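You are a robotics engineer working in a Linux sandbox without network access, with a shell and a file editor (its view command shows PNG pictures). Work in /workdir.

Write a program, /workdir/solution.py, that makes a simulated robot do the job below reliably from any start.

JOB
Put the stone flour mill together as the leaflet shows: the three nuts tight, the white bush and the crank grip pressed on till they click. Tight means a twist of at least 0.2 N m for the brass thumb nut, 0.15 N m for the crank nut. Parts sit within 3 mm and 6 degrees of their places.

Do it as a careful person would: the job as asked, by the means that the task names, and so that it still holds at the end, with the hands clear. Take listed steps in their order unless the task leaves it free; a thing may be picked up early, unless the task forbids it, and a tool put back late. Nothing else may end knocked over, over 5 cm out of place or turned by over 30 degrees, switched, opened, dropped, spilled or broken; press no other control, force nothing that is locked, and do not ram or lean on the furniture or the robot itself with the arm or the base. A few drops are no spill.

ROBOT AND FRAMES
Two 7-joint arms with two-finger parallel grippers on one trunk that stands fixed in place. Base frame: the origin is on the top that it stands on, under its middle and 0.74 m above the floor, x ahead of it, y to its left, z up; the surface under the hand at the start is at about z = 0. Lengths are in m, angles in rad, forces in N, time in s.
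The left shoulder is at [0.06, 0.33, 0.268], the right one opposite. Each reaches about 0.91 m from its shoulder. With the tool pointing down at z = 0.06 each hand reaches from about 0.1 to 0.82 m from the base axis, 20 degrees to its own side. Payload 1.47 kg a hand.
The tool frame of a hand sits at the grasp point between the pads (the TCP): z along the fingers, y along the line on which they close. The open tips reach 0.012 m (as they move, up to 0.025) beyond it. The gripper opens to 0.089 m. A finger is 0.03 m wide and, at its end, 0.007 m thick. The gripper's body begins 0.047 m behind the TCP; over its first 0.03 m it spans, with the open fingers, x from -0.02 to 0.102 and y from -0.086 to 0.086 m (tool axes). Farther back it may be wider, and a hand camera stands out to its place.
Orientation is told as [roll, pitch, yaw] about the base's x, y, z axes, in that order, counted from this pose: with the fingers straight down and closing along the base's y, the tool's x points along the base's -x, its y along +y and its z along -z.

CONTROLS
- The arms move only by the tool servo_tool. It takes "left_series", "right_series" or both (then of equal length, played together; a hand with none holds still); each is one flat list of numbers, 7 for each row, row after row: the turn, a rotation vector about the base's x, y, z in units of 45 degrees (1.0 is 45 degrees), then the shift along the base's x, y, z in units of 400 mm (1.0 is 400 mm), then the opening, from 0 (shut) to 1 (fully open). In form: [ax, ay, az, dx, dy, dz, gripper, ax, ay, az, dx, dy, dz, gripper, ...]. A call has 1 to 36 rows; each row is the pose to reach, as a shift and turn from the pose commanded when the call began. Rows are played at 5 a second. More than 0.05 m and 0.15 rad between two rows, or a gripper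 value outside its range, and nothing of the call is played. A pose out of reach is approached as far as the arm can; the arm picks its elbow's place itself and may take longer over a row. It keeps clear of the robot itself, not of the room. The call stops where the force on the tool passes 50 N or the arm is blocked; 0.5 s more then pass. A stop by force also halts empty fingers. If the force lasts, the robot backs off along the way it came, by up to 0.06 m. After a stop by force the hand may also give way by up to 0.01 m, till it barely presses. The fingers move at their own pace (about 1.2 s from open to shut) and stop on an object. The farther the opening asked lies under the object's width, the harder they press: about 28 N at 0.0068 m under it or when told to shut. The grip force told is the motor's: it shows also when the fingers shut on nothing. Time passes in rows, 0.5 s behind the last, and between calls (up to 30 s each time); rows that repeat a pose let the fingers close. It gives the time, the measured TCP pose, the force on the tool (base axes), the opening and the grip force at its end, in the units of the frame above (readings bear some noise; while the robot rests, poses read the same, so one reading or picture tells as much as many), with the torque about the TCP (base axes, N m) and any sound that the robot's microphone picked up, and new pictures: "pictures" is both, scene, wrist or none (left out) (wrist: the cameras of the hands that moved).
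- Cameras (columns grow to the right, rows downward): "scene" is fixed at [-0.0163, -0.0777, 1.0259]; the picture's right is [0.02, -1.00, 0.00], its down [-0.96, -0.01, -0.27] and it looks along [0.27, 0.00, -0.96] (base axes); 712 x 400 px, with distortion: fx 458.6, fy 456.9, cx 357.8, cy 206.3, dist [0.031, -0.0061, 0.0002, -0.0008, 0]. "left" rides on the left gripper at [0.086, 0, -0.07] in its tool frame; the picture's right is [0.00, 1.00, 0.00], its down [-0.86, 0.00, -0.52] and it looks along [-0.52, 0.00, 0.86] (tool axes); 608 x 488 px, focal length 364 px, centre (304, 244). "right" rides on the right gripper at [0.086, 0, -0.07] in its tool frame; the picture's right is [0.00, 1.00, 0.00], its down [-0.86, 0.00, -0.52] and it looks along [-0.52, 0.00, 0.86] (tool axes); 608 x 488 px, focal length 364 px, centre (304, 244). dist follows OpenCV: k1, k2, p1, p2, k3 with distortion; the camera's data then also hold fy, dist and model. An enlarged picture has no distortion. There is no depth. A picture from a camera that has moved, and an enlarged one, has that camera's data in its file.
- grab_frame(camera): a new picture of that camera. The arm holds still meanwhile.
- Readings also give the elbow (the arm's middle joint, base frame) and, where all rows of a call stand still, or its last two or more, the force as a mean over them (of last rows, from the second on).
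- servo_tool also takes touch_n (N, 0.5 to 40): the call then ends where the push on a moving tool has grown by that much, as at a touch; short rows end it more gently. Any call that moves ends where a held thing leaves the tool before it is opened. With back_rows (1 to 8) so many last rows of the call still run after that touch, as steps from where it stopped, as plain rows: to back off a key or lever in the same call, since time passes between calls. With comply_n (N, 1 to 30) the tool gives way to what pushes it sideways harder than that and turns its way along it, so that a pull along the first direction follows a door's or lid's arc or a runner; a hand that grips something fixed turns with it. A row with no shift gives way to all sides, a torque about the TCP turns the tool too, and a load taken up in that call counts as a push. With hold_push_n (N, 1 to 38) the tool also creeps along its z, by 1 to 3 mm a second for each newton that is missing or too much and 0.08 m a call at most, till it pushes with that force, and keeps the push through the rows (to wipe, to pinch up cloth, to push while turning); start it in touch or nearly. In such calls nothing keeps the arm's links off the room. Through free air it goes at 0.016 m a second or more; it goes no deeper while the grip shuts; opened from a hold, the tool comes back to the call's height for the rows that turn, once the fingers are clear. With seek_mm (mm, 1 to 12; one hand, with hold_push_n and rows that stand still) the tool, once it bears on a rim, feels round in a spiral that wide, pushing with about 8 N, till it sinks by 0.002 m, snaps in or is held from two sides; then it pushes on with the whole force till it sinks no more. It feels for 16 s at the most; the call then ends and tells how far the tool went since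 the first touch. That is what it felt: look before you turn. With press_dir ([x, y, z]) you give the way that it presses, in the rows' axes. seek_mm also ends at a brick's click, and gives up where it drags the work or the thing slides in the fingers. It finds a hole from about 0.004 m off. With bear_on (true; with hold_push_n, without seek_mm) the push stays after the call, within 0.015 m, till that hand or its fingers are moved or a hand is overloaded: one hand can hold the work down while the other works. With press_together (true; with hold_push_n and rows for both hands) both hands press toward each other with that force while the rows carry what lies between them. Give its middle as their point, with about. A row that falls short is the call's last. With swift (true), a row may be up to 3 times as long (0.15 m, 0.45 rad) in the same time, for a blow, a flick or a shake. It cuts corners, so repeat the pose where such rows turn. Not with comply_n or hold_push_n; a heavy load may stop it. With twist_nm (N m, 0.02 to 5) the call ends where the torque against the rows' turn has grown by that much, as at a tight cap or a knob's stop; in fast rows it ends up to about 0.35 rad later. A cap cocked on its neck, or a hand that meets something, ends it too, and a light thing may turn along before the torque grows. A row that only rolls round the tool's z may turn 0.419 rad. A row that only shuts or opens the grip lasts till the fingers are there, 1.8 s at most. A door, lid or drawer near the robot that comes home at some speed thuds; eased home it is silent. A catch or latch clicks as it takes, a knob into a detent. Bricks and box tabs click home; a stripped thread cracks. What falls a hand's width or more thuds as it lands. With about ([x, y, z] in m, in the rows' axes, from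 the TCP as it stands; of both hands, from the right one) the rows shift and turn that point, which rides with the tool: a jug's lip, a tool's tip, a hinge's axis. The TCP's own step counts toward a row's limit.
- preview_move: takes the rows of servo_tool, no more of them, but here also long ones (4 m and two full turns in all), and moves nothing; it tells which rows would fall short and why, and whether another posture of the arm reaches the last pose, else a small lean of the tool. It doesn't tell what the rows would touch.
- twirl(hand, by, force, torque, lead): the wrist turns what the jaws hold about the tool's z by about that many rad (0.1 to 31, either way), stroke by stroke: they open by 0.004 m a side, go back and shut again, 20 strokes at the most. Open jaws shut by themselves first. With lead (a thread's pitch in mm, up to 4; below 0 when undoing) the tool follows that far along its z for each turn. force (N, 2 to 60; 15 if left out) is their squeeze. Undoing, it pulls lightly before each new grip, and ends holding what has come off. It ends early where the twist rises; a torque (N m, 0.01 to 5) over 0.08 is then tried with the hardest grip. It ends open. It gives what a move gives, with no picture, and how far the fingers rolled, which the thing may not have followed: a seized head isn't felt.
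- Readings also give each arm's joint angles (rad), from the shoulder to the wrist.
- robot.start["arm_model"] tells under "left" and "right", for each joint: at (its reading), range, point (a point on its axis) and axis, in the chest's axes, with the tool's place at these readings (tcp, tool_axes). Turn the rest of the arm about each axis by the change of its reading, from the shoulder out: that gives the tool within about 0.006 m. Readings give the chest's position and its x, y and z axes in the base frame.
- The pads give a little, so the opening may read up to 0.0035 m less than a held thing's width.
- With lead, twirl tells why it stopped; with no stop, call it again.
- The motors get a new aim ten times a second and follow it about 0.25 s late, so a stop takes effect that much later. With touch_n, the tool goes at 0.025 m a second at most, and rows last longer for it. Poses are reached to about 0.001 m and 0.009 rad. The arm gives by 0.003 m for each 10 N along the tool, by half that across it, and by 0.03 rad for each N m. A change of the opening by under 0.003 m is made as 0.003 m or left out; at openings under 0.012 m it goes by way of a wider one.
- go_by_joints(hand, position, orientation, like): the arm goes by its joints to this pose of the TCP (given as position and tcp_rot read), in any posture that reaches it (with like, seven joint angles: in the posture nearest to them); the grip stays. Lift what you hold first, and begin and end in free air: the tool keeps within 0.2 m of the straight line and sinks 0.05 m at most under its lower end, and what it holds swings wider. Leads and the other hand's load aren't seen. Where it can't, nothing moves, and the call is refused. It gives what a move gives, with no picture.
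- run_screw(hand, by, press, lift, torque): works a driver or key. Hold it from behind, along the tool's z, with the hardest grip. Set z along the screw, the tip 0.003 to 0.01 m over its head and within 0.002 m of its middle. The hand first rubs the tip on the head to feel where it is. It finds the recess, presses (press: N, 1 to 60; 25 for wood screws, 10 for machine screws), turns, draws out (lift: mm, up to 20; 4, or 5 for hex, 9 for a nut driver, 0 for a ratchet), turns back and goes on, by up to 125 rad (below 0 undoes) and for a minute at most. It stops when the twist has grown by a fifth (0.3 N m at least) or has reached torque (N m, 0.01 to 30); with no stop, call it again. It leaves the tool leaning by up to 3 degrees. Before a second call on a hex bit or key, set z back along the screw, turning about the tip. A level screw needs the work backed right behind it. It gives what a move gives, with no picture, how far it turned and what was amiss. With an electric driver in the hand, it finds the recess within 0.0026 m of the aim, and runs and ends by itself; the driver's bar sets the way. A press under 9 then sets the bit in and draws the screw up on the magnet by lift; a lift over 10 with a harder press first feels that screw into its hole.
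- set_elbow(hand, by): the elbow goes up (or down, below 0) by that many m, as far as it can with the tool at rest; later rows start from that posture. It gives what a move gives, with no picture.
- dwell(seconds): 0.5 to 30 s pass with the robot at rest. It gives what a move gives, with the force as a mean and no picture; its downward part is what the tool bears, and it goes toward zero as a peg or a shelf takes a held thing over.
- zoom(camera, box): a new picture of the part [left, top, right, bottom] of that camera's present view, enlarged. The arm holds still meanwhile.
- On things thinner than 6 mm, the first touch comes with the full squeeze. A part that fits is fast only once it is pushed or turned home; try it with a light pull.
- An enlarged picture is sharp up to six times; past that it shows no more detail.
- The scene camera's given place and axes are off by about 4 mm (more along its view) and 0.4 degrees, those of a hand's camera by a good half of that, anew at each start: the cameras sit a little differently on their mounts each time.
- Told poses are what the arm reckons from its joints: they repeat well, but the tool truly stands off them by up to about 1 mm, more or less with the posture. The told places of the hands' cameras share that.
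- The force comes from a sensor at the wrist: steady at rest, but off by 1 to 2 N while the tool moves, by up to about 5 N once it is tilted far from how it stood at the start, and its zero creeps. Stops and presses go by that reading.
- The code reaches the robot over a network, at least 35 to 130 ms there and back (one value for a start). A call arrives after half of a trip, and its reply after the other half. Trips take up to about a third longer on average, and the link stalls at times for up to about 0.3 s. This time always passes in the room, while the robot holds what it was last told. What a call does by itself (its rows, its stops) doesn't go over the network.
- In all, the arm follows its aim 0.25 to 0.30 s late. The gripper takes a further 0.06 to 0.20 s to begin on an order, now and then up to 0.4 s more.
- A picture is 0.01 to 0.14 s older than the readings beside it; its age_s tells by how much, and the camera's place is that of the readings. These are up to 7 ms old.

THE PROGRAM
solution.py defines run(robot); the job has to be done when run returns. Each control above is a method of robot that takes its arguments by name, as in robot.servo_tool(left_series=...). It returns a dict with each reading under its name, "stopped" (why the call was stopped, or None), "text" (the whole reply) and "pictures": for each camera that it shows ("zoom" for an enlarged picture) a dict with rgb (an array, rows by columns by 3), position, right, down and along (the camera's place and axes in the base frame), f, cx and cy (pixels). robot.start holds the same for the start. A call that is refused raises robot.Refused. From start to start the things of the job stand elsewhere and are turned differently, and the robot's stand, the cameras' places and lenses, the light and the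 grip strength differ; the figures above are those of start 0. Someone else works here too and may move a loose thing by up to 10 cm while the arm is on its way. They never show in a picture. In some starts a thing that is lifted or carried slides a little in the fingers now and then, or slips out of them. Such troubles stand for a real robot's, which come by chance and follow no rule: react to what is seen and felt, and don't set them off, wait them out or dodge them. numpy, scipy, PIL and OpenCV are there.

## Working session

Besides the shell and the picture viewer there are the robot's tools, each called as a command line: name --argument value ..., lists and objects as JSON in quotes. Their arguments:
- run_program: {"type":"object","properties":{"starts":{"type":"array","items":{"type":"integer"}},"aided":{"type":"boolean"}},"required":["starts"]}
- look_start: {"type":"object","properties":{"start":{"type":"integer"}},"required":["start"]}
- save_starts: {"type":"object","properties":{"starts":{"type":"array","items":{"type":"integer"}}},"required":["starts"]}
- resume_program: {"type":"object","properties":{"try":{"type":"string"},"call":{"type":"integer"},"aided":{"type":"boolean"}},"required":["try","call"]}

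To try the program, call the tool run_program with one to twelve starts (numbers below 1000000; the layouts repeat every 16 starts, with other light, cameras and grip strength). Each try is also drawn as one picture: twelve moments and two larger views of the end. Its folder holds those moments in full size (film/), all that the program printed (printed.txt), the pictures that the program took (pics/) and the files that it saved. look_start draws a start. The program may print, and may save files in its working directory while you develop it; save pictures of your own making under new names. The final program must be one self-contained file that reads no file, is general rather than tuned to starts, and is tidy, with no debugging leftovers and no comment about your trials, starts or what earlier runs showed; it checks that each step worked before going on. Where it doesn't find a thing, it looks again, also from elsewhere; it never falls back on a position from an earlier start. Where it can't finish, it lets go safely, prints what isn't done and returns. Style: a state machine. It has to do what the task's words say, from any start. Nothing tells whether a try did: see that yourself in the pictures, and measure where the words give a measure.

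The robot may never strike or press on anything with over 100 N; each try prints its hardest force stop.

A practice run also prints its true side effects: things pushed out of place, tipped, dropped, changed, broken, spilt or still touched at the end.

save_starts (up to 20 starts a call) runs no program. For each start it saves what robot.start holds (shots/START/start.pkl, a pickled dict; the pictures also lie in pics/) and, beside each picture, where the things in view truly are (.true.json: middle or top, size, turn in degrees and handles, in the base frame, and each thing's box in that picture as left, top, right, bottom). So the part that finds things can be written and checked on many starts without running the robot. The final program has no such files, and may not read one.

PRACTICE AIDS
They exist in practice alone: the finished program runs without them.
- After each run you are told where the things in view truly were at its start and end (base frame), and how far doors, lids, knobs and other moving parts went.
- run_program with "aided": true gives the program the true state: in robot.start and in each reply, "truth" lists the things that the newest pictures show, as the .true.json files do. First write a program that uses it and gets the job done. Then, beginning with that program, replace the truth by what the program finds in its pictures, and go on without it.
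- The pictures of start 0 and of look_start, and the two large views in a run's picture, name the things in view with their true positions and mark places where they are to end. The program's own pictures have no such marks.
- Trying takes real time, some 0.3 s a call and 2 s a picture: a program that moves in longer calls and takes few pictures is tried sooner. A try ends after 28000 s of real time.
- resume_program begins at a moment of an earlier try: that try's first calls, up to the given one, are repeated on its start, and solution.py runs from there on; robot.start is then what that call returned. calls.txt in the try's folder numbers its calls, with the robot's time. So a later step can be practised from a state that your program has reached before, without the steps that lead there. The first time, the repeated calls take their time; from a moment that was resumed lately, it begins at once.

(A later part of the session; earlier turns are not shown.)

```bash
cd /workdir/work; cat src/e_room.py
```

```text
# ---------------------------------------------------------------- the room

def skin(box, gap):
    """Points on the faces of a box."""
    axes = [np.linspace(a, b, math.ceil((b - a) / gap) + 1) for a, b in zip(box.low, box.high)]
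    points = np.array(np.meshgrid(*axes)).reshape(3, -1).T
    return points[(np.isclose(points, box.low) | np.isclose(points, box.high)).any(axis=1)]


@functools.lru_cache(maxsize=None)
def hand_skin(millimetres):
    opening = millimetres * MM
    return np.vstack([skin(box, 8 * MM) for box in fingers(opening)]
                     + [skin(box, max(12 * MM, -0.2 * box.high[2])) for box in hand_body(opening)])


def hand_points(opening):
    """Points all over the fingers, the gripper, its camera and the wrist."""
    return hand_skin(round(min(max(opening, 0.0), OPEN) / MM))


def swept_points(opening):
    """The same for a hand that turns all the way round."""
    points = hand_points(opening)
    return np.vstack([points[i % 7::7] @ about_z(i * TURN / 16) for i in range(16)])


@functools.lru_cache(maxsize=None)
def solid_points(solid):
    if isinstance(solid, Lathe):
        return np.vstack([solid.at + level(arc(r, count=17), z) for r, z in solid.profile])
    return np.vstack([along(level(solid.loops[0], z), 6 * MM)[0] for z in (solid.low[2], solid.high[2])])


@functools.lru_cache(maxsize=None)
def part_points(kind):
    return np.vstack([solid_points(solid) for solid in kind.solids if not isinstance(solid, Wire)])


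def column(x, y, top, radius=0.0, half=None, yaw=0.0):
    """An upright obstacle: a round one, or an oblong one of these half sizes."""
    return (x, y, math.cos(yaw), math.sin(yaw), *(half or (0.0, 0.0)), radius, top)


def columns_of(solids, pose):
    for solid in solids:
        middle, half = pose((solid.low + solid.high) / 2), (solid.high - solid.low) / 2
        top = middle[2] + np.abs(pose.R[2]) @ half
        if isinstance(solid, Lathe) and abs(pose.R[2, 2]) > 0.95:
            yield column(*middle[:2], top, half[0])
        elif not isinstance(solid, Wire):
            level_axis = np.abs(pose.R[2]).argmin()
            yaw = math.atan2(pose.R[1, level_axis], pose.R[0, level_axis])
            yield column(*middle[:2], top, half=tuple((np.abs(about_z(-yaw) @ pose.R) @ half)[:2]), yaw=yaw)


def gaps(points, columns):
    """For each point and column, how far the point is beside it and how far above it."""
    x, y, c, s, a, b, radius, top = np.asarray(columns, np.float32).T
    points = np.asarray(points, np.float32)
    dx, dy = points[:, :1] - x, points[:, 1:2] - y
    u, v = np.abs(c * dx + s * dy) - a, np.abs(c * dy - s * dx) - b
    beside = np.hypot(np.maximum(u, 0), np.maximum(v, 0)) + np.minimum(np.maximum(u, v), 0) - radius
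    return beside, points[:, 2:] - top


def clearance(points, columns, enough=0.04):
    """How near the points come to any column; below zero they are within one."""
    low, high = points.min(axis=0), points.max(axis=0)
    beside, above = gaps([(*(low + high)[:2] / 2, low[2])], columns)
    near = (beside[0] < apart(low, high) / 2 + enough) & (above[0] < enough)
    if not near.any():
        return enough
    columns = np.asarray(columns)[near]
    beside, above = gaps(points[points[:, 2] < columns[:, 7].max() + enough], columns)
    gap = np.hypot(np.maximum(beside, 0), np.maximum(above, 0)) + np.minimum(np.maximum(beside, above), 0)
    return min(float(gap.min()), enough)


TRUNK = [column(0, 0, 0.05, 0.058), column(-0.022, 0, 0.118, half=(0.1, 0.03)), column(-0.03, 0, 1.0, 0.045)]


def foot_of(arm):
    return column(*arm.shoulder[:2], 0.34, 0.066)


@dataclass(eq=False)
class Thing:
    """A part on the table, in a hand or, with its step, on the mill."""
    kind: Kind
    pose: Pose
    step: Step = None
    fast: bool = False

    @property
    def middle(self):
        return self.pose(self.kind.middle)

    @property
    def corners(self):
        return self.pose(self.kind.corners)

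    @property
    def top(self):
        return self.corners[:, 2].max()

    @property
    def period(self):
        """The turn about the vertical after which it looks the same; none if it always does."""
        return self.kind.period if abs(self.pose.R[2, 2]) > 0.9 else TURN

    @property
    def columns(self):
        return list(columns_of(self.kind.solids, self.pose))


class Room:
    """What is known to stand within the arms' reach, the spots seen to be table, the poses that an arm failed
    to get to, the parts that were not where they were thought to be, and whether one may have fallen."""

    def __init__(self, arms):
        self.arms = arms
        self.things, self.clutter, self.holder, self.denied, self.doubts = [], [], [], [], []
        self.floor = np.zeros((0, 3))
        self.upset = False

    def other(self, arm):
        return self.arms[1 - self.arms.index(arm)]

    @property
    def mill(self):
        return [thing for thing in self.things if thing.step or thing.kind is BASE]

    @property
    def loose(self):
        return [thing for thing in self.things if not thing.step and thing.kind is not BASE]

    @property
    def base(self):
        return self.fitted(BASE)

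    def fitted(self, kind):
        return next(thing for thing in self.mill if thing.kind is kind)

    @property
    def fixed(self):
        """What is not to be moved, as columns."""
        return [*TRUNK, *self.clutter, *self.holder]

    @property
    def missing(self):
        kit = collections.Counter([BASE] + [step.kind for step in LEAFLET])
        return list((kit - collections.Counter(thing.kind for thing in self.things)).elements())

    def add(self, things, shots):
        for thing in things:
            if thing.kind is BASE:
                thing.pose = lettered_way(thing, shots)
            elif thing.kind is HOLDER:
                self.holder, thing = thing.columns[:1], Thing(SHAFT, thing.pose.raised(5 * MM))
            self.things.append(thing)

    def done(self, step):
        return next((thing for thing in self.things if thing.step is step), None)

    def seat(self, step, mate=None):
        """Where a step's part comes to rest, going by the part it ends on or by another mate."""
        frame = self.fitted(mate or step.onto).pose
        return flat(*frame(step.at * (1, 1, 0))[:2], step.at[2] + step.proud, frame.yaw)

    def move_mill(self, pose):
        change = pose @ self.base.pose.inverse
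        for thing in self.mill:
            thing.pose = change @ thing.pose

    def bodies(self, around):
        """The parts that may hide some of this one."""
        return [(thing.kind.solids, thing.pose) for thing in self.things
                if thing is not around and apart(thing.middle, around.middle) < 0.2]


class Space:
    """What one arm has to keep clear of, with the other arm parked or at a given pose."""

    def __init__(self, room, arm, without=(), other_tool=None):
        self.room, self.arm, other = room, arm, room.other(arm)
        tool, links = other.frames(other.posture(other_tool or other.parking)[0])
        columns = [*room.fixed, foot_of(other), *columns_of(fingers(0.05) + hand_body(0.05), tool),
                   *(column(x, y, z + LINK_RADIUS, LINK_RADIUS) for x, y, z in links),
                   *(piece for thing in room.things if thing not in without for piece in thing.columns)]
        self.for_links, self.for_hand = np.array(columns), np.array(columns + [foot_of(arm)])

    def gap(self, tool, links, points):
        return min(clearance(tool(points), self.for_hand), clearance(links, self.for_links, 0.1) - LINK_RADIUS)

    def comfort(self, tool):
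        """How far the arm is from its limits at a pose: above zero it gets there, from one on with room to spare."""
        joints, reach = self.arm.posture(tool)
        wrist = tool((0.0, 0.0, -WRIST))
        if any(arm is self.arm and apart(pose.p, tool.p) < 0.02 and pose.angle_to(tool) < 0.3
               for arm, pose in self.room.denied):
            return -1.0
        return min((2.75 - max(abs(joints[4]), abs(joints[6]))) / 0.6, (joints[5] - 0.35) / 0.3, (reach - 0.008) / 0.04,
                   *((apart(wrist, arm.shoulder) - 0.185) / 0.04 for arm in self.room.arms))

    def ease(self, tool, points, rise=0.06):
        """Like comfort, for a hand that comes down to a pose and has to pass what stands there."""
        comfort = min(self.comfort(tool), self.comfort(tool.raised(rise)))
        if comfort < 0:
            return comfort
        links = self.arm.frames(self.arm.posture(tool)[0])[1]
        over_table = tool(points[points[:, 2] < -0.03])[:, 2].min()
        room = (min(self.gap(tool, links, points), over_table) - 3 * MM) / 0.012
        return min(comfort, room, 1.0) + 0.04 * (min(comfort, 3) + min(room, 3)) * (room > 0)

    def passage(self, start, goal, points, margin):
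        """The stops of a clear swing between two postures, close enough to follow it; None if it isn't clear."""
        frames = self.arm.swing(start, goal)
        if any(self.gap(tool, links, points) < margin or tool(points)[:, 2].min() < 0.02 for tool, links in frames):
            return None
        places = np.array([tool.p for tool, _ in frames])
        bulge = np.linalg.norm(places - np.linspace(places[0], places[-1], len(places)), axis=1).max()
        sag = min(places[0, 2], places[-1, 2]) - places[:, 2].min()
        legs = math.ceil(math.sqrt(max(bulge / 0.16, sag / 0.035, 1.0)))
        return [self.arm.frames(joints)[0] for joints in np.linspace(start, goal, legs + 1)[1:-1]]

    def route(self, goal, points):
        """The pose to rise to and the stops to swing through, on the lowest clear way to above a goal."""
        arm = self.arm
        drift = arm.joints - arm.posture(arm.tool)[0]
        for margin, tucked, height in itertools.product((0.018, 0.005), (False, True), np.arange(0.06, 0.42, 0.02)):
            stops = [arm.within_reach(pose.raised(max(0.0, height - pose.p[2]))) for pose in (arm.aim, goal)]
            postures = [arm.posture(stops[0])[0] + drift, arm.posture(stops[1])[0]]
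            if tucked:
                halfway = arm.frames((postures[0] + postures[1]) / 2)[0]
                outward = unit((halfway.p - arm.shoulder) * (1, 1, 0))
                stops.insert(1, Pose((*(arm.shoulder + 0.33 * outward)[:2], height), halfway.R))
                postures.insert(1, arm.posture(stops[1])[0])
            swings = []
            for start, end, stop in zip(postures, postures[1:], stops[1:]):
                between = self.passage(start, end, points, margin)
                if between is None:
                    break
                swings += [*between, stop]
            else:
                return stops[0], swings
        return None
```

```bash
cd /workdir/work; cat src/g_plan.py
```

```text
# ---------------------------------------------------------------- planning

DRAWER_RUN = 0.086
STAND_OFF = 0.06


@dataclass
class Errand:
    """One trip with one part. The grasp is the tool's pose in the part's frame; the rest is how the part
    will lie when it is put on the table."""
    thing: Thing
    arm: Arm
    hold: Hold
    grasp: Pose
    rest: Pose
    ease: float
    merit: float
    goal: Pose = None
    step: Step = None

    def to(self, goal, ease, step=None):
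        wind = [self.arm.posture(pose @ self.grasp)[0][6] for pose in (self.thing.pose, goal)] if ease > 0 else (0, 0)
        return Errand(self.thing, self.arm, self.hold, self.grasp, self.rest, min(self.ease, ease),
                      self.merit + 0.3 * ease - 0.02 * abs(wind[1] - wind[0]), goal, step)

    @property
    def rank(self):
        return self.ease > 0, self.ease + self.merit

    def laden(self):
        return np.vstack([hand_points(self.hold.opening), self.grasp.inverse(part_points(self.thing.kind))])


def best(errands):
    return max(errands, key=lambda errand: errand.rank, default=None)


def feasible(errand):
    return errand is not None and errand.ease > 0


def grasp_pose(spot, hold, heading, pitch=0.0):
    """The tool with its tips at a spot; when it is pitched, with their lower corner there."""
    corner = np.sign(pitch) * np.array([10 * MM, 0.0, -0.5 * MM])
    return hand_pose(spot, heading, pitch) @ Pose(corner - (0.0, 0.0, tip_length(hold.width)))


def resting(kind, R):
    """A part in this attitude on the table, with its middle over the origin."""
    return Pose((*-(R @ kind.middle)[:2], -(part_points(kind) @ R[2]).min()), R)


def grasps(thing, any_way):
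    """The ways to take a part: the hold, the grasp, its pitch, and how the part will then be put down."""
    kind, axis, hold = thing.kind, thing.pose.R[:, 2], thing.kind.holds[0]
    upright = resting(kind, np.eye(3))
    if axis[2] > 0.9:
        for hold in kind.holds if any_way else [hold]:
            for heading, pitch in itertools.product(hold.headings, (0, 0.2, -0.2, 0.4, -0.4) if any_way else (0,)):
                yield hold, grasp_pose(hold.spot, hold, heading, pitch), pitch, upright
    elif any_way and axis[2] > -0.7:
        x, y, z = thing.pose((*hold.spot[:2], max(hold.spot[2], 0.65 * kind.height)))
        heading = math.atan2(axis[1], axis[0])
        for turn, pitch in ((0, 0.9), (0, 1.05), (math.pi, -0.6)):
            tool = grasp_pose((x, y, max(z - 10 * MM, MM)), hold, heading + turn, pitch)
            yield hold, thing.pose.inverse @ tool, 0.0, upright
    elif any_way:
        x, y, z = thing.pose((*hold.spot[:2], kind.height))
        for heading in hold.headings:
            tool = grasp_pose((x, y, z + MM), hold, thing.pose.yaw + heading, 0.9)
            on_side = turned(-math.pi / 2 * tool.R[:, 1]) @ thing.pose.R
            yield hold, thing.pose.inverse @ tool, 0.0, resting(kind, on_side)


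def spins(pose, period):
    return [pose.spun(angle) for angle in np.arange(0, TURN - 0.01, period or TURN / 24)]


def drawn_out(pose, by):
    return pose.shifted(-by * pose.R[:, 1])


class Planner:
    """Chooses hands, grasps and places so that every move is within reach and clear."""

    def __init__(self, room):
        self.room = room
        self.site = None
        self.busy = None

    def spaces(self, without):
        return {arm: Space(self.room, arm, without) for arm in self.room.arms}

    def picks(self, thing, spaces, any_way):
        picks = []
        for hold, grasp, pitch, rest in grasps(thing, any_way):
            tool, points = thing.pose @ grasp, hand_points(hold.opening)
            if any_way and clearance(tool(points[points[:, 2] < -0.035]), thing.columns) < 2 * MM:
                continue
            for arm, space in spaces.items():
                ease = space.ease(tool, points)
                merit = 0.3 * ease - abs(pitch) - 0.2 * thing.kind.holds.index(hold) + 0.15 * (arm is self.busy)
                picks.append(Errand(thing, arm, hold, grasp, rest, ease, merit))
        return sorted(picks, key=lambda pick: pick.rank, reverse=True)

    @staticmethod
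    def placing(space, pick, goal, step):
        """The ease of putting a part at its goal."""
        if step is None:
            return space.ease(goal @ pick.grasp, pick.laden)
        points = hand_points(pick.hold.opening)
        if step.kind is DRAWER:
            return min(space.ease(drawn_out(goal, 8 * MM) @ pick.grasp, points),
                       space.ease(drawn_out(goal, DRAWER_RUN + 0.012) @ pick.grasp, pick.laden))
        return space.ease(goal.raised(0.01) @ pick.grasp, points, max(step.entry - step.at[2], 0.03) + 0.01)

    def direct(self, thing, goals, step, without=()):
        """The best single trip of a part to one of the goals."""
        spaces, known, errands = self.spaces((thing, *without)), {}, []
        picks = [pick for pick in self.picks(thing, spaces, step is None) if pick.ease > 0]
        for arm in self.room.arms:
            for pick, goal in itertools.product([pick for pick in picks if pick.arm is arm][:12], goals):
                tool = goal @ pick.grasp
                key = (arm, *np.round([*tool.p, *tool.R[:, 0]], 3))
                if key not in known:
                    known[key] = self.placing(spaces[arm], pick, goal, step)
                errands.append(pick.to(goal, known[key], step))
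        return best(errands)

    def blocker(self, errand):
        """The loose part that is most in the way of an errand."""
        points = [(errand.thing.pose @ errand.grasp)(hand_points(errand.hold.opening))]
        if errand.goal:
            runs = (0.0, DRAWER_RUN + 0.012) if errand.step and errand.step.kind is DRAWER else (0.0,)
            points += [(drawn_out(errand.goal, run) @ errand.grasp)(errand.laden) for run in runs]
        return min((thing for thing in self.room.loose if thing is not errand.thing),
                   key=lambda thing: min(clearance(some, thing.columns, 0.2) for some in points))

    def free_spots(self, thing):
        """Spots with room for a part and the fingers, off the base's site and the drawer's way; nearest first."""
        site, floor = self.site or self.room.base.pose, self.room.floor
        front = 0.05 if self.room.done(LEAFLET[1]) else 0.15
        columns = [*self.room.fixed, *map(foot_of, self.room.arms),
                   column(*site((0, -front / 2, 0))[:2], 1, half=(0.085, 0.055 + front / 2), yaw=site.yaw),
                   *(piece for other in self.room.things if other is not thing for piece in other.columns)]
        spare = gaps(floor, columns)[0].min(axis=1) - apart(thing.kind.low, thing.kind.high) / 2.5
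        cost = sum(np.linalg.norm(floor - place * (1, 1, 0), axis=1) for place in (thing.middle, site.p))
        spots = []
        for i in np.argsort(cost - 4 * np.minimum(spare, 0.04)):
            if spare[i] > 0.016 and all(apart(floor[i], spot) > 0.035 for spot in spots):
                spots.append(floor[i])
        return spots

    def put_away(self, picks, spaces, suits=lambda errand: True):
        """A trip to the nearest free spot that suits, with one of these grasps."""
        for spot in self.free_spots(picks[0].thing)[:80]:
            errands = []
            for pick, turn in itertools.product(picks, np.arange(12) * TURN / 12):
                goal = flat(*spot, turn) @ pick.rest
                errands.append(pick.to(goal, self.placing(spaces[pick.arm], pick, goal, None)))
            for errand in sorted(errands, key=lambda errand: errand.rank, reverse=True)[:3]:
                if errand.ease >= min(0.5, picks[-1].ease) and suits(errand):
                    return errand
        return None

    def aside(self, thing, suits=lambda errand: True, waiting=()):
        """Moves a part to a free spot or, if it is hemmed in, its neighbour first."""
        spaces = self.spaces((thing,))
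        picks = [pick for pick in self.picks(thing, spaces, True) if pick.ease > 0]
        if picks:
            few = [pick for arm in spaces for pick in [pick for pick in picks if pick.arm is arm][:2]]
            return self.put_away(sorted(few, key=lambda pick: -pick.ease), spaces, suits)
        pick = best(self.picks(thing, self.spaces((thing, *self.room.loose)), True))
        if feasible(pick) and thing not in waiting:
            return self.aside(self.blocker(pick), waiting=(*waiting, thing))
        return None

    def toward(self, thing, goals, step):
        """The next trip that gets a part nearer to one of the goals."""
        errand = self.direct(thing, goals, step)
        if feasible(errand):
            return errand
        errand = self.direct(thing, goals, step, self.room.loose)
        if feasible(errand):
            return self.aside(self.blocker(errand))

        def suits(trip):
            then = self.direct(Thing(thing.kind, trip.goal), goals, step, (thing, *self.room.loose))
            return trip.rest.lean > 0.1 or (feasible(then) and then.ease > 0.2)

        return self.aside(thing, suits)

    def errand_for(self, step):
        room = self.room
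        if not room.done(LEAFLET[0]) and not self.workable(room.base.pose, 0.1):
            if self.site is None or not self.workable(self.site, 0.1):
                self.site = self.better_site()
            return self.site and self.toward(room.base, [self.site], None)
        self.site = None
        goals = spins(room.seat(step), step.period)
        if step.kind is CRANK:
            eases = [self.clamp(goal, CRANK.height, room.fitted(SHAFT))[0] for goal in goals]
            goals = [goal for goal, ease in zip(goals, eases) if ease >= min(0.8, max(eases))]
        things = sorted((thing for thing in room.loose if thing.kind is step.kind),
                        key=lambda thing: apart(thing.pose.p, goals[0].p))
        return next(filter(None, (self.toward(thing, goals, step) for thing in things)), None)

    def over(self, spot, hold, without, arms=None, other_tool=None):
        """The ease, arm and pose with which a hand best works at a spot from above, free to turn."""
        choices = []
        for arm in arms or self.room.arms:
            space = Space(self.room, arm, without, other_tool)
            tool = grasp_pose(spot, hold, 0.0)
            tool = tool.spun(-arm.sign * arm.posture(tool)[0][6])
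            choices.append((space.ease(tool, swept_points(hold.opening)), arm, tool))
        return max(choices, key=lambda choice: choice[0] * (1.1 if choice[1] is self.busy else 1.0))

    def clamp(self, crank, width, *without, nut=True):
        """The ease, arm and pose with which a level hand best closes over the crank's end and leaves room
        for the other hand at the nut; and that hand's pose."""
        centre, points, choices = crank((*np.multiply(PIN, MM), width / 2)), hand_points(width + 0.018), []
        for arm in self.room.arms:
            space = Space(self.room, arm, without)
            for slant, side in itertools.product(np.radians(range(-90, 91, 15)), (UP, -UP)):
                way = -about_z(crank.yaw + slant)[:, 0]
                tool = Pose(centre, np.column_stack([cross(side, way), side, way])).advanced(0.011 - tip_length(width))
                ease = min(space.ease(tool, points, 0.0), space.ease(tool.advanced(-STAND_OFF), points))
                choices.append((ease - 0.05 * abs(slant), arm, tool, None))
        choices.sort(key=lambda choice: -choice[0])
        if nut:
            hold, few = CRANK_NUT.holds[0], choices[:4]
            spot = np.append(crank.p[:2], LEAFLET[-2].at[2]) + hold.spot
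            partners = [self.over(spot, hold, without, [self.room.other(arm)], tool) for _, arm, tool, _ in few]
            choices = [(min(choice[0], ease), *choice[1:3], tool) for choice, (ease, _, tool) in zip(few, partners)]
        return max(choices, key=lambda choice: choice[0])

    def workable(self, site, least):
        """Whether the steps that need the most room have this much ease, with the base at a site
        and loose parts gone."""
        trial = Room(self.room.arms)
        trial.clutter, trial.things = self.room.fixed, [Thing(BASE, site)]
        planner = Planner(trial)
        spaces = planner.spaces(())

        def eases(step):
            thing, hold = Thing(step.kind, trial.seat(step, BASE)), step.kind.holds[0]
            if step.kind is NUT:
                return [planner.over(thing.pose(hold.spot), hold, ())[0]]
            if step.kind is CRANK:
                return (planner.clamp(goal, CRANK.height)[0] for goal in spins(thing.pose, SIXTH))
            return (self.placing(space, Errand(thing, arm, hold, grasp, Pose(), 1, 0), thing.pose, step)
                    for arm, space in spaces.items() for _, grasp, _, _ in grasps(thing, False))

        return all(any(ease > least for ease in eases(step))
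                   for step in LEAFLET if step.kind in (DRAWER, BRIDGE, NUT, CRANK))

    def better_site(self):
        """A workable site for the base, as near as may be to where it stands, with few parts in the way."""
        room, sites, outline = self.room, [], part_points(BASE)[::3] * (1, 1, 0)
        shifts = [0 * UP] + [about_z(i * TURN / 12)[0] * far for far in (0.02, 0.04, 0.09, 0.15, 0.22) for i in range(12)]
        for shift, turn in itertools.product(shifts, (0, -0.2, 0.2, -0.42, 0.42, -0.9, 0.9, -1.6, 1.6, math.pi)):
            site, far = room.base.pose.shifted(shift).spun(turn), np.linalg.norm(shift)
            if site.p[0] > 0.15 and clearance(site(outline), room.fixed) > 0.02:
                in_way = sum(clearance(site(outline), thing.columns) < 0.008 for thing in room.loose)
                sites.append((0.7 * in_way + 10 * far + abs(turn) + 3 * (far > 0.05 or abs(turn) > 0.5), site))
        sites.sort(key=lambda pair: pair[0])
        return next((site for _, site in sites if self.workable(site, 0.6)), None)
```

```bash
cd /workdir/work; cat src/h_job.py src/z_run.py
```

```text
# ---------------------------------------------------------------- the state machine

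SEEN = 0.33
PATIENCE = 12
STROKE = 4.8
STATIONS = ((0.29, 0.66, 2), (0.30, 0.46, 3), (0.53, 0.48, 2), (0.56, 0.20, 2), (0.46, 0.05, 1), (0.30, 0.30, 1),
            (0.26, 0.14, 2), (0.20, 0.06, 1))
UNKNOWN_TABLE = [column(0.1, 0, 0.15, half=(0.15, 1)), column(0.55, 0, CLUTTER_TOP, half=(0.3, 1)),
                 column(0.78, 0, 1, half=(0.1, 1))]


def hover_over(tool, thing):
    return tool.raised(max(0.03, thing.top + 0.055 - tool.p[2]))


class Job:
    """Each state is a method that does its work and returns the next state."""

    def __init__(self, robot):
        self.robot = robot
        self.arms = [Arm(robot, side) for side in SIDES]
        self.room = Room(self.arms)
        self.planner = Planner(self.room)
        self.step = self.errand = self.sought = self.first_sight = None
        self.setbacks, self.rounds, self.surveys = collections.Counter(), collections.Counter(), 0
        self.finished = False

    def run(self, state=State.SURVEY):
        while state:
            try:
                state = getattr(self, state.name.lower())()
            except (Trouble, self.robot.Refused) as trouble:
                self.note_setback(f"could not {state.value}: {trouble}")
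                state = {State.RECOVER: State.LEAVE, State.LEAVE: None}.get(state, State.RECOVER)

    def note_setback(self, text, weight=1):
        print(f"{self.step.kind.name if self.step else 'mill'}: {text}")
        self.setbacks[self.step] += weight

    @property
    def worn_out(self):
        return self.setbacks[self.step] + self.rounds[self.step] / 4 > PATIENCE

    # -- moving

    def travel(self, arm, goal):
        """Takes a hand and its load to a pose in free air."""
        if np.linalg.norm(goal.p - arm.aim.p) < 0.045 and goal.angle_to(arm.aim) < 0.3:
            there = arm.move(goal, 0.02)
        else:
            points = hand_points(max(arm.width, arm.opening))
            if arm.load:
                points = np.vstack([points, arm.in_hand(part_points(arm.load.kind))])
            route = Space(self.room, arm, (arm.load,), self.room.other(arm).aim).route(goal, points)
            there = route and self.follow(arm, *route, goal)
        if not there:
            if not arm.reply["stopped"]:
                self.room.denied.append((arm, goal))
            raise Trouble(f"the {arm.side} hand did not get there")

    @staticmethod
    def follow(arm, rise, swings, goal):
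        def reach(pose):
            return np.linalg.norm(pose.p - arm.aim.p) < 2 * MM or arm.move(pose)

        return reach(rise) and all(map(arm.swing_to, swings)) and reach(goal)

    def park(self, arm):
        if apart(arm.tool.p, arm.parking.p) > 0.02:
            self.travel(arm, arm.parking)

    def take_over(self, arm):
        self.park(self.room.other(arm))
        self.planner.busy = arm

    @staticmethod
    def descend(arm, tool, opening):
        """Comes down to a pose with the jaws at an opening, ready to stop at a touch."""
        arm.opening, arm.retreat = opening, arm.aim
        legs = [(tool.raised(0.02), 0.02), (tool, 5 * MM)]
        arm.play([arm.aim] + path(arm.aim, legs), touch_n=8)
        if np.linalg.norm(arm.tool.p - tool.p) > 2.5 * MM:
            raise Trouble("something is in the fingers' way")

    @staticmethod
    def let_go(arm, thing, opening):
        """Opens the jaws and rises to where the camera has the part in view."""
        arm.load, arm.retreat, arm.opening = None, None, opening
        arm.play([arm.aim] + path(arm.aim, [(arm.aim.raised(0.01), 0.01), (hover_over(arm.aim, thing), 0.025)]))

    # -- looking

    def measure(self, thing, guess, view, search):
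        """Fits a part that rests on something to a close picture."""
        turns = np.radians(((-8, -4, 0, 4, 8) if search > 5 * MM else (-3, 0, 3)) if thing.period else (0,))
        freedom = Freedom((search, search, 0), (5 * MM, 5 * MM, 0, 0, 0, 0.1 if thing.period else 0),
                          [(0, 0, turn) for turn in turns])
        return fit_model(thing.kind.solids, guess, [view], freedom, self.room.bodies(thing))

    def sight(self, arm, thing, search, turns=(0.0,)):
        """Looks at a part, which may be turned by any of these angles; notes where it is,
        and tells whether it was there."""
        view, fits = arm.close_view(thing.corners, search + 2 * MM), []
        for turn in turns:
            fit = self.measure(thing, thing.pose.spun(turn, thing.middle), view, search)
            fits.append((fit.share * (0.96 if turn else 1.0), fit))
        fit = max(fits, key=lambda pair: pair[0])[1]
        if fit.share < SEEN or fit.count < 25:
            return False
        if thing.kind is BASE:
            self.room.move_mill(fit.pose)
        else:
            thing.pose = fit.pose
        return True

    @staticmethod
    def measure_load(arm, view, guess, search=0.0):
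        """Fits the held part, free to have slid and swung between the pads; the pose is in the tool's frame."""
        kind = arm.load.kind
        turns = [(0, turn, 0) for turn in (np.linspace(-0.3, 0.3, 7) if search else (0,))]
        freedom = Freedom((search, 0, search), (3 * MM, 0.5 * MM, 3 * MM, 0.003, 0.1, 0.05 if kind.period else 0),
                          turns, arm.tool.R)
        fit = fit_model(kind.solids, arm.tool @ guess, [view], freedom)
        return Fit(arm.tool.inverse @ fit.pose, fit.share, fit.count)

    def mind_load(self, arm):
        """Sees whether the held part still sits as it was taken, and notes it if it has slid."""
        if arm.width < self.errand.hold.width - 3 * MM:
            raise Trouble("it is no longer held")
        first, kind = self.first_sight, arm.load.kind
        view = arm.close_view(arm.load.corners, 8 * MM)
        fit = self.measure_load(arm, view, first.pose)
        if fit.share < 0.85 * first.share:
            wide = self.measure_load(arm, view, first.pose, 8 * MM)
            fit = wide if wide.share > 1.15 * fit.share else fit
        if fit.share < 0.15:
            raise Trouble("it can't be made out in the fingers")
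        if np.linalg.norm(fit.pose(kind.middle) - first.pose(kind.middle)) > MM or fit.pose.angle_to(first.pose) > 0.04:
            arm.in_hand = fit.pose @ first.pose.inverse @ arm.in_hand
            arm.load.pose, self.first_sight = arm.tool @ arm.in_hand, fit

    def lookout(self, arm, above, mate):
        """The pose next to this one from which the held part hides least of its mate."""
        space, choices = Space(self.room, arm), []
        for back, side in itertools.product((0, 0.015, 0.03, 0.045), (0, -0.025, 0.025)):
            tool = above.shifted(above.R @ (-back, side, 0))
            bodies = [(arm.load.kind.solids, tool @ arm.in_hand), *self.room.bodies(mate)]
            if space.comfort(tool) > 0 or back == side == 0:
                count = len(contour(mate.kind.solids, mate.pose, arm.view_of(arm.lens, tool), 3 * MM, bodies)[0])
                choices.append(((count + 20) * (1 - 5 * math.hypot(back, side)), tool))
        return max(choices, key=lambda choice: choice[0])[1]

    def goal(self, mate):
        """The errand's goal on the mill as that has last been seen."""
        seat, period = self.room.seat(self.step, mate), self.step.period
        turn = wrap(self.errand.goal.yaw - seat.yaw)
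        return seat.spun(turn - wrap(turn, period) if period else turn)

    def photograph(self, arm):
        """Shots from all over one side of the table, from other places each time."""
        self.take_over(arm)
        if not arm.load:
            arm.set_opening(OPEN)
        back, aside = 0.02 * (self.surveys % 3), 0.04 * (self.surveys % 2)
        stations = [hand_pose((x - back * (x > 0.4), arm.sign * (y + aside), 0.33 + 0.1 * bool(arm.load)),
                              arm.sign * quarters * TURN / 4, 0.35) for x, y, quarters in STATIONS]
        pictures = []
        for station in stations if apart(arm.aim.p, arm.parking.p) < 0.1 else stations[::-1]:
            if Space(self.room, arm).ease(station, hand_points(OPEN), 0.0) > 0:
                self.travel(arm, station)
                pictures.append((arm.picture(), arm.tool, np.vstack([each.spine for each in self.arms])))
        return arm.shots(pictures)

    # -- the states

    def survey(self):
        room, sought = self.room, self.sought
        room.clutter = UNKNOWN_TABLE
        order = sorted(self.arms, key=lambda arm: arm is not self.planner.busy)
        albums = [self.photograph(arm) for arm in order]
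        shots, held = albums[0] + albums[1], [arm.load for arm in self.arms]
        for thing in room.loose:
            if thing is sought or (thing not in held and sum(shot.sees_through(thing) for shot in shots) > 1):
                room.things.remove(thing)
        if sought and sought.kind is BASE:
            self.find_mill(shots)
        found = find_parts(room.missing, room.things, room, shots, 1.0)
        if not self.surveys:
            for arm, album, tilt in zip(order, albums, camera_tilts(albums, found)):
                arm.mount = arm.mount @ tilt
                for shot in album:
                    shot.view.pose = shot.view.pose @ tilt
        room.add(found, shots)
        room.add(find_parts(room.missing, room.things, room, shots, 0.7), shots)
        map_room(room, shots)
        self.sought, self.surveys = None, self.surveys + 1
        if room.missing:
            self.note_setback("not found: " + ", ".join(kind.name for kind in room.missing), 3)
            room.upset = True
            return State.LEAVE if self.worn_out else State.SURVEY
        return State.ALIGN if any(held) else State.CHOOSE

    def find_mill(self, shots):
        room = self.room
        for base in find_parts([BASE], room.loose, room, shots, 0.7):
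            room.move_mill(lettered_way(base, shots))

    def search(self):
        self.note_setback(f"the {self.sought.kind.name} is not where it was")
        self.room.doubts.append(Thing(self.sought.kind, self.sought.pose))
        return State.RECOVER if self.worn_out else State.SURVEY

    def choose(self):
        for self.step in LEAFLET:
            thing = self.room.done(self.step)
            if thing and (thing.fast or not self.step.fasten):
                continue
            self.rounds[self.step] += 1
            if self.worn_out:
                return State.LEAVE
            if thing:
                return self.step.fasten
            self.errand = self.planner.errand_for(self.step)
            if not self.errand:
                self.note_setback("found no way to bring it", 3)
                return State.SURVEY
            return State.LOCATE
        self.step = None
        return State.LEAVE if self.worn_out else State.FINISH

    def locate(self):
        errand = self.errand
        arm, thing, before = errand.arm, errand.thing, errand.thing.pose
        self.take_over(arm)
        self.travel(arm, hover_over(thing.pose @ errand.grasp, thing))
        alike = {SIXTH: (-SIXTH / 3, SIXTH / 3), TURN: () if thing.kind is BASE else (math.pi,)}.get(thing.period, ())
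        if not self.sight(arm, thing, 12 * MM, (0.0, *alike)):
            self.sought = thing
            return State.SEARCH
        moved = apart(before(thing.kind.middle), thing.middle) > 5 * MM or before.angle_to(thing.pose) > 0.1
        return State.CHOOSE if moved else State.GRASP

    def grasp(self):
        errand = self.errand
        arm, thing, hold = errand.arm, errand.thing, errand.hold
        self.descend(arm, thing.pose @ errand.grasp, hold.opening)
        arm.set_opening(0.0)
        if abs(arm.width - hold.width) > 2.5 * MM:
            raise Trouble(f"the jaws closed to {arm.width / MM:.0f} mm")
        view = arm.close_view(thing.corners, 8 * MM)
        fit = self.measure(thing, thing.pose, view, 2 * MM)
        arm.load, arm.in_hand = thing, arm.tool.inverse @ (fit.pose if fit.share > SEEN else thing.pose)
        self.first_sight = self.measure_load(arm, view, arm.in_hand)
        if not arm.move(arm.aim.raised(0.035), 0.012):
            raise Trouble("it did not come along")
        arm.retreat = None
        return State.ALIGN if errand.step else State.SET_DOWN

    def set_down(self):
        errand = self.errand
        arm, thing, goal = errand.arm, errand.thing, errand.goal
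        self.travel(arm, goal.raised(0.03) @ arm.in_hand.inverse)
        if not self.worn_out:
            self.mind_load(arm)
        legs = [(goal.raised(0.01), 5 * MM), (goal.raised(-0.006), 1.2 * MM)]
        arm.play(path(arm.aim, [(pose @ arm.in_hand.inverse, step) for pose, step in legs]), touch_n=5)
        thing.pose = goal
        self.let_go(arm, thing, errand.hold.opening)
        if self.sight(arm, thing, 6 * MM) or self.worn_out:
            return State.CHOOSE
        self.sought = thing
        return State.SEARCH

    def align(self):
        room, step, arm = self.room, self.step, self.errand.arm
        goal = self.goal(step.over)
        if step.kind is DRAWER:
            self.travel(arm, drawn_out(goal, DRAWER_RUN + 0.01).raised(0.012) @ arm.in_hand.inverse)
        else:
            above = goal.raised(self.over_mill(goal) - goal.p[2]) @ arm.in_hand.inverse
            self.travel(arm, self.lookout(arm, above, room.fitted(step.over)))
        self.mind_load(arm)
        if not self.sight(arm, room.base, 8 * MM):
            self.sought = room.base
            return State.SEARCH
        for mate in dict.fromkeys((step.onto, step.over)):
            if mate not in (BASE, RUNNER):
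                self.sight(arm, room.fitted(mate), 4 * MM)
        return State.SLIDE if step.kind is DRAWER else State.INSERT

    def over_mill(self, goal):
        """The height at which the held part passes over all of the mill."""
        return max(thing.top for thing in self.room.mill) + 0.012

    def insert(self):
        step, arm = self.step, self.errand.arm
        start, end = self.goal(step.over), self.goal(step.onto)
        gentle = step.push < 8

        def tool(pose, height):
            return pose.raised(height - pose.p[2]) @ arm.in_hand.inverse

        def short():
            return arm.load.pose.p[2] - end.p[2]

        rest = end.p[2]
        legs = [(tool(start, self.over_mill(start)), 0.02), (tool(start, step.entry + 3 * MM), 5 * MM)]
        if step.entry > rest + 0.01:
            legs += [(tool(start, step.entry - 4 * MM), MM), (tool(end, rest + 5 * MM), 5 * MM)]
        last = (tool(end, rest + (0.5 * MM if step.kind is GRIP else -4 * MM)), MM)
        arm.play(path(arm.aim, [*legs, last]), touch_n=step.push)
        if short() > 1.8 * MM and not gentle and self.setbacks[step]:
            arm.play([arm.aim] * 3, hold_push_n=9, seek_mm=3)
            arm.move(arm.aim.raised(-max(short(), 0) - 4 * MM), 2 * MM, touch_n=step.push)
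        if short() <= 1.8 * MM:
            return State.CHECK
        self.note_setback(f"it stuck {short() / MM:.0f} mm over its seat")
        arm.move(arm.aim.raised(self.over_mill(start) - arm.load.pose.p[2]), 0.01)
        return State.ALIGN if self.setbacks[step] % 3 else State.RECOVER

    def slide(self):
        arm, end = self.errand.arm, self.goal(BASE)
        marks = ((DRAWER_RUN, 5 * MM), (0.068, 1.5 * MM), (0.004, 5 * MM), (-0.004, MM))
        legs = [(drawn_out(end, out) @ arm.in_hand.inverse, step) for out, step in marks]
        arm.play(path(arm.aim, legs), touch_n=self.step.push)
        short = (end.p - arm.load.pose.p) @ end.R[:, 1]
        if short <= 1.8 * MM:
            return State.CHECK
        self.note_setback(f"it stuck {short / MM:.0f} mm before its place")
        arm.move(arm.aim.shifted((short - DRAWER_RUN - 0.01) * end.R[:, 1]), 0.01)
        return State.ALIGN if self.setbacks[self.step] % 3 else State.RECOVER

    def check(self):
        room, step, errand = self.room, self.step, self.errand
        arm, thing = errand.arm, errand.thing
        thing.pose = self.goal(step.onto)
        self.let_go(arm, thing, errand.hold.opening)
        seen = self.sight(arm, thing, 5 * MM)
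        if seen and apart(thing.pose.p, room.seat(step).p) > 2.5 * MM:
            self.sight(arm, room.base, 8 * MM)
        if seen and apart(thing.pose.p, room.seat(step).p) < 3.5 * MM:
            thing.step = step
            print(f"{step.kind.name}: in place")
            return State.CHOOSE
        self.note_setback("it does not sit in its place")
        self.sought = None if seen else thing
        return State.CHOOSE if seen else State.SEARCH

    def come_over(self, arm, thing, tool):
        """Takes a hand over a round part on the mill, and returns its working pose as set right by close looks."""
        before = thing.pose.p
        self.travel(arm, hover_over(tool, thing))
        if not self.sight(arm, self.room.base, 8 * MM):
            raise Trouble("the mill is not where it was")
        self.sight_twice(arm, thing)
        return tool.shifted(thing.pose.p - before)

    def sight_twice(self, arm, thing):
        """Finds the place and the height of a part under the hand by looking at it from opposite sides."""
        across, targets = [], []
        for wind in sorted((-TURN / 4, TURN / 4), key=lambda wind: abs(wind + arm.sign * arm.joints[6])):
            arm.wind_to(wind)
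            fit = self.measure(thing, thing.pose, arm.close_view(thing.corners, 8 * MM), 6 * MM)
            if fit.share < SEEN:
                raise Trouble(f"the {thing.kind.name} is not where it was")
            middle = fit.pose(thing.kind.middle)
            ray = unit(middle - arm.tool(arm.mount.p))
            across.append(np.eye(3) - np.outer(ray, ray))
            targets.append(across[-1] @ middle)
        thing.pose = thing.pose.shifted(np.linalg.solve(sum(across), sum(targets)) - thing.middle)

    def clamp_crank(self, width, nut):
        """Closes a level hand over and under the crank's end; returns that arm and the other hand's pose."""
        crank = self.room.fitted(CRANK)
        own = [thing for thing in self.room.mill if thing.kind in (CRANK, GRIP, CRANK_NUT)]
        ease, arm, tool, partner = self.planner.clamp(crank.pose, width, *own, nut=nut)
        if ease <= 0:
            raise Trouble("no hand gets at the crank")
        self.take_over(arm)
        arm.set_opening(width + 0.018)
        self.travel(arm, tool.advanced(-STAND_OFF))
        arm.retreat = arm.aim
        if not arm.move(tool, 5 * MM, touch_n=8):
            raise Trouble("something is in the fingers' way")
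        arm.set_opening(0.0)
        if abs(arm.width - width) > 3 * MM:
            raise Trouble(f"the jaws closed to {arm.width / MM:.0f} mm")
        return arm, partner

    @staticmethod
    def run_down(arm, nut):
        """Spins a nut down in long strokes, slowly on its last turn, till it resists."""
        fall = THREAD * STROKE / TURN
        for _ in range(12):
            nut.pose, arm.opening = nut.pose.raised(-fall), nut.kind.holds[0].width + 8 * MM
            arm.wind_to(-STROKE / 2)
            arm.opening = 0.0
            arm.play([arm.aim, arm.aim.raised(-fall)])
            if not arm.roll(STROKE, 0.4 if nut.pose.p[2] > nut.step.at[2] + THREAD else 0.18, twist_nm=0.12):
                break
        arm.opening = nut.kind.holds[0].width + 8 * MM
        arm.wind_to(0.0)

    def tighten(self):
        step, nut, holder = self.step, self.room.done(self.step), None
        hold = nut.kind.holds[0]
        if nut.kind is CRANK_NUT:
            holder, tool = self.clamp_crank(CRANK.height, True)
            arm = self.room.other(holder)
            tool = grasp_pose(nut.pose(hold.spot), hold, tool.yaw)
        else:
            _, arm, tool = self.planner.over(nut.pose(hold.spot), hold, (nut,))
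            self.take_over(arm)
        tool = self.come_over(arm, nut, tool)
        self.descend(arm, Pose(tool.p, arm.aim.R), hold.opening)
        self.run_down(arm, nut)
        tight = any(arm.twirl(2, step.twist + 0.1) for _ in range(4))
        nut.pose = nut.pose.raised(step.at[2] - nut.pose.p[2])
        self.let_go(arm, nut, hold.opening)
        if holder:
            holder.back_off()
        self.sight_twice(arm, nut)
        if not tight or nut.pose.p[2] > step.at[2] + step.proud / 2:
            raise Trouble("it did not come down tight")
        nut.fast = True
        print(f"{nut.kind.name}: tight")
        return State.CHOOSE

    def press(self):
        bush, astride = self.room.done(self.step), Hold(18, 0)
        _, arm, tool = self.planner.over(bush.pose((0, 0, BUSH.height)), astride, self.room.mill)
        self.take_over(arm)
        tool = Pose(self.come_over(arm, bush, tool).p, arm.aim.R)
        self.descend(arm, tool.raised(5 * MM), astride.width)
        arm.move(tool.raised(-4 * MM), MM, touch_n=2)
        bush.fast = arm.lean(30)
        arm.back_off()
        if not bush.fast:
            raise Trouble("it did not click")
        bush.pose = bush.pose.raised(self.step.at[2] - bush.pose.p[2])
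        print("bush: clicked home")
        return State.CHOOSE

    def squeeze(self):
        grip = self.room.done(self.step)
        width = grip.top - self.room.fitted(CRANK).pose.p[2]
        arm, _ = self.clamp_crank(width, False)
        grip.fast = arm.clicked
        arm.back_off()
        if not grip.fast:
            raise Trouble("it did not click")
        print("crank grip: clicked home")
        return State.CHOOSE

    def finish(self):
        room = self.room
        nut, crank, hold = room.fitted(CRANK_NUT), room.fitted(CRANK), CRANK_NUT.holds[0]
        _, arm, tool = self.planner.over(nut.pose(hold.spot), hold, [nut, crank, room.fitted(GRIP)])
        self.take_over(arm)
        tool = self.come_over(arm, nut, tool)
        self.sight(arm, crank, 6 * MM)
        turn = wrap(crank.pose.yaw - room.base.pose.yaw)
        if abs(turn) < math.radians(1.5):
            self.finished = True
            return State.LEAVE
        arm.wind_to(-turn / 2)
        self.descend(arm, Pose(tool.p, arm.aim.R), hold.opening)
        arm.set_opening(0.0)
        start, past = arm.tool.yaw, math.copysign(0.1, turn) if abs(turn) > 0.2 else 0.0
        angles = [*np.linspace(0, turn + past, 3 + int(abs(turn) / 0.1)), turn]
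        arm.play([arm.aim.spun(-angle) for angle in angles], twist_nm=0.1)
        for thing in (crank, room.fitted(GRIP)):
            thing.pose = thing.pose.spun(wrap(arm.tool.yaw - start), nut.pose.p)
        self.let_go(arm, nut, hold.opening)
        self.setbacks[None] += 3
        return State.CHOOSE

    def recover(self):
        reply = self.robot.dwell(seconds=0.5)
        for arm in self.arms:
            arm.note(reply)
            arm.arrived(arm.aim)
        for arm in sorted(self.arms, key=lambda arm: arm.tool.R[2, 2]):
            if arm.load and arm.width > self.errand.hold.width - 3 * MM:
                pick = Errand(arm.load, arm, self.errand.hold, arm.in_hand.inverse, self.errand.rest, 1.0, 0.0)
                self.errand = self.planner.put_away([pick], self.planner.spaces((arm.load,)))
                if not self.errand:
                    raise Trouble("there is no free spot")
                return State.SET_DOWN
            if arm.load:
                self.sought, arm.load, self.room.upset = arm.load, None, True
            if arm.retreat:
                arm.back_off()
        return State.SEARCH if self.sought and not self.worn_out else State.CHOOSE

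    def leave(self):
        for arm in self.arms:
            self.park(arm)
        for step in LEAFLET:
            thing = self.room.done(step)
            if not thing:
                print(f"not done: the {step.kind.name} is not fitted")
            elif step.fasten and not thing.fast:
                print(f"not done: the {step.kind.name} is not made fast")
        return None


def run(robot):
    Job(robot).run()
```

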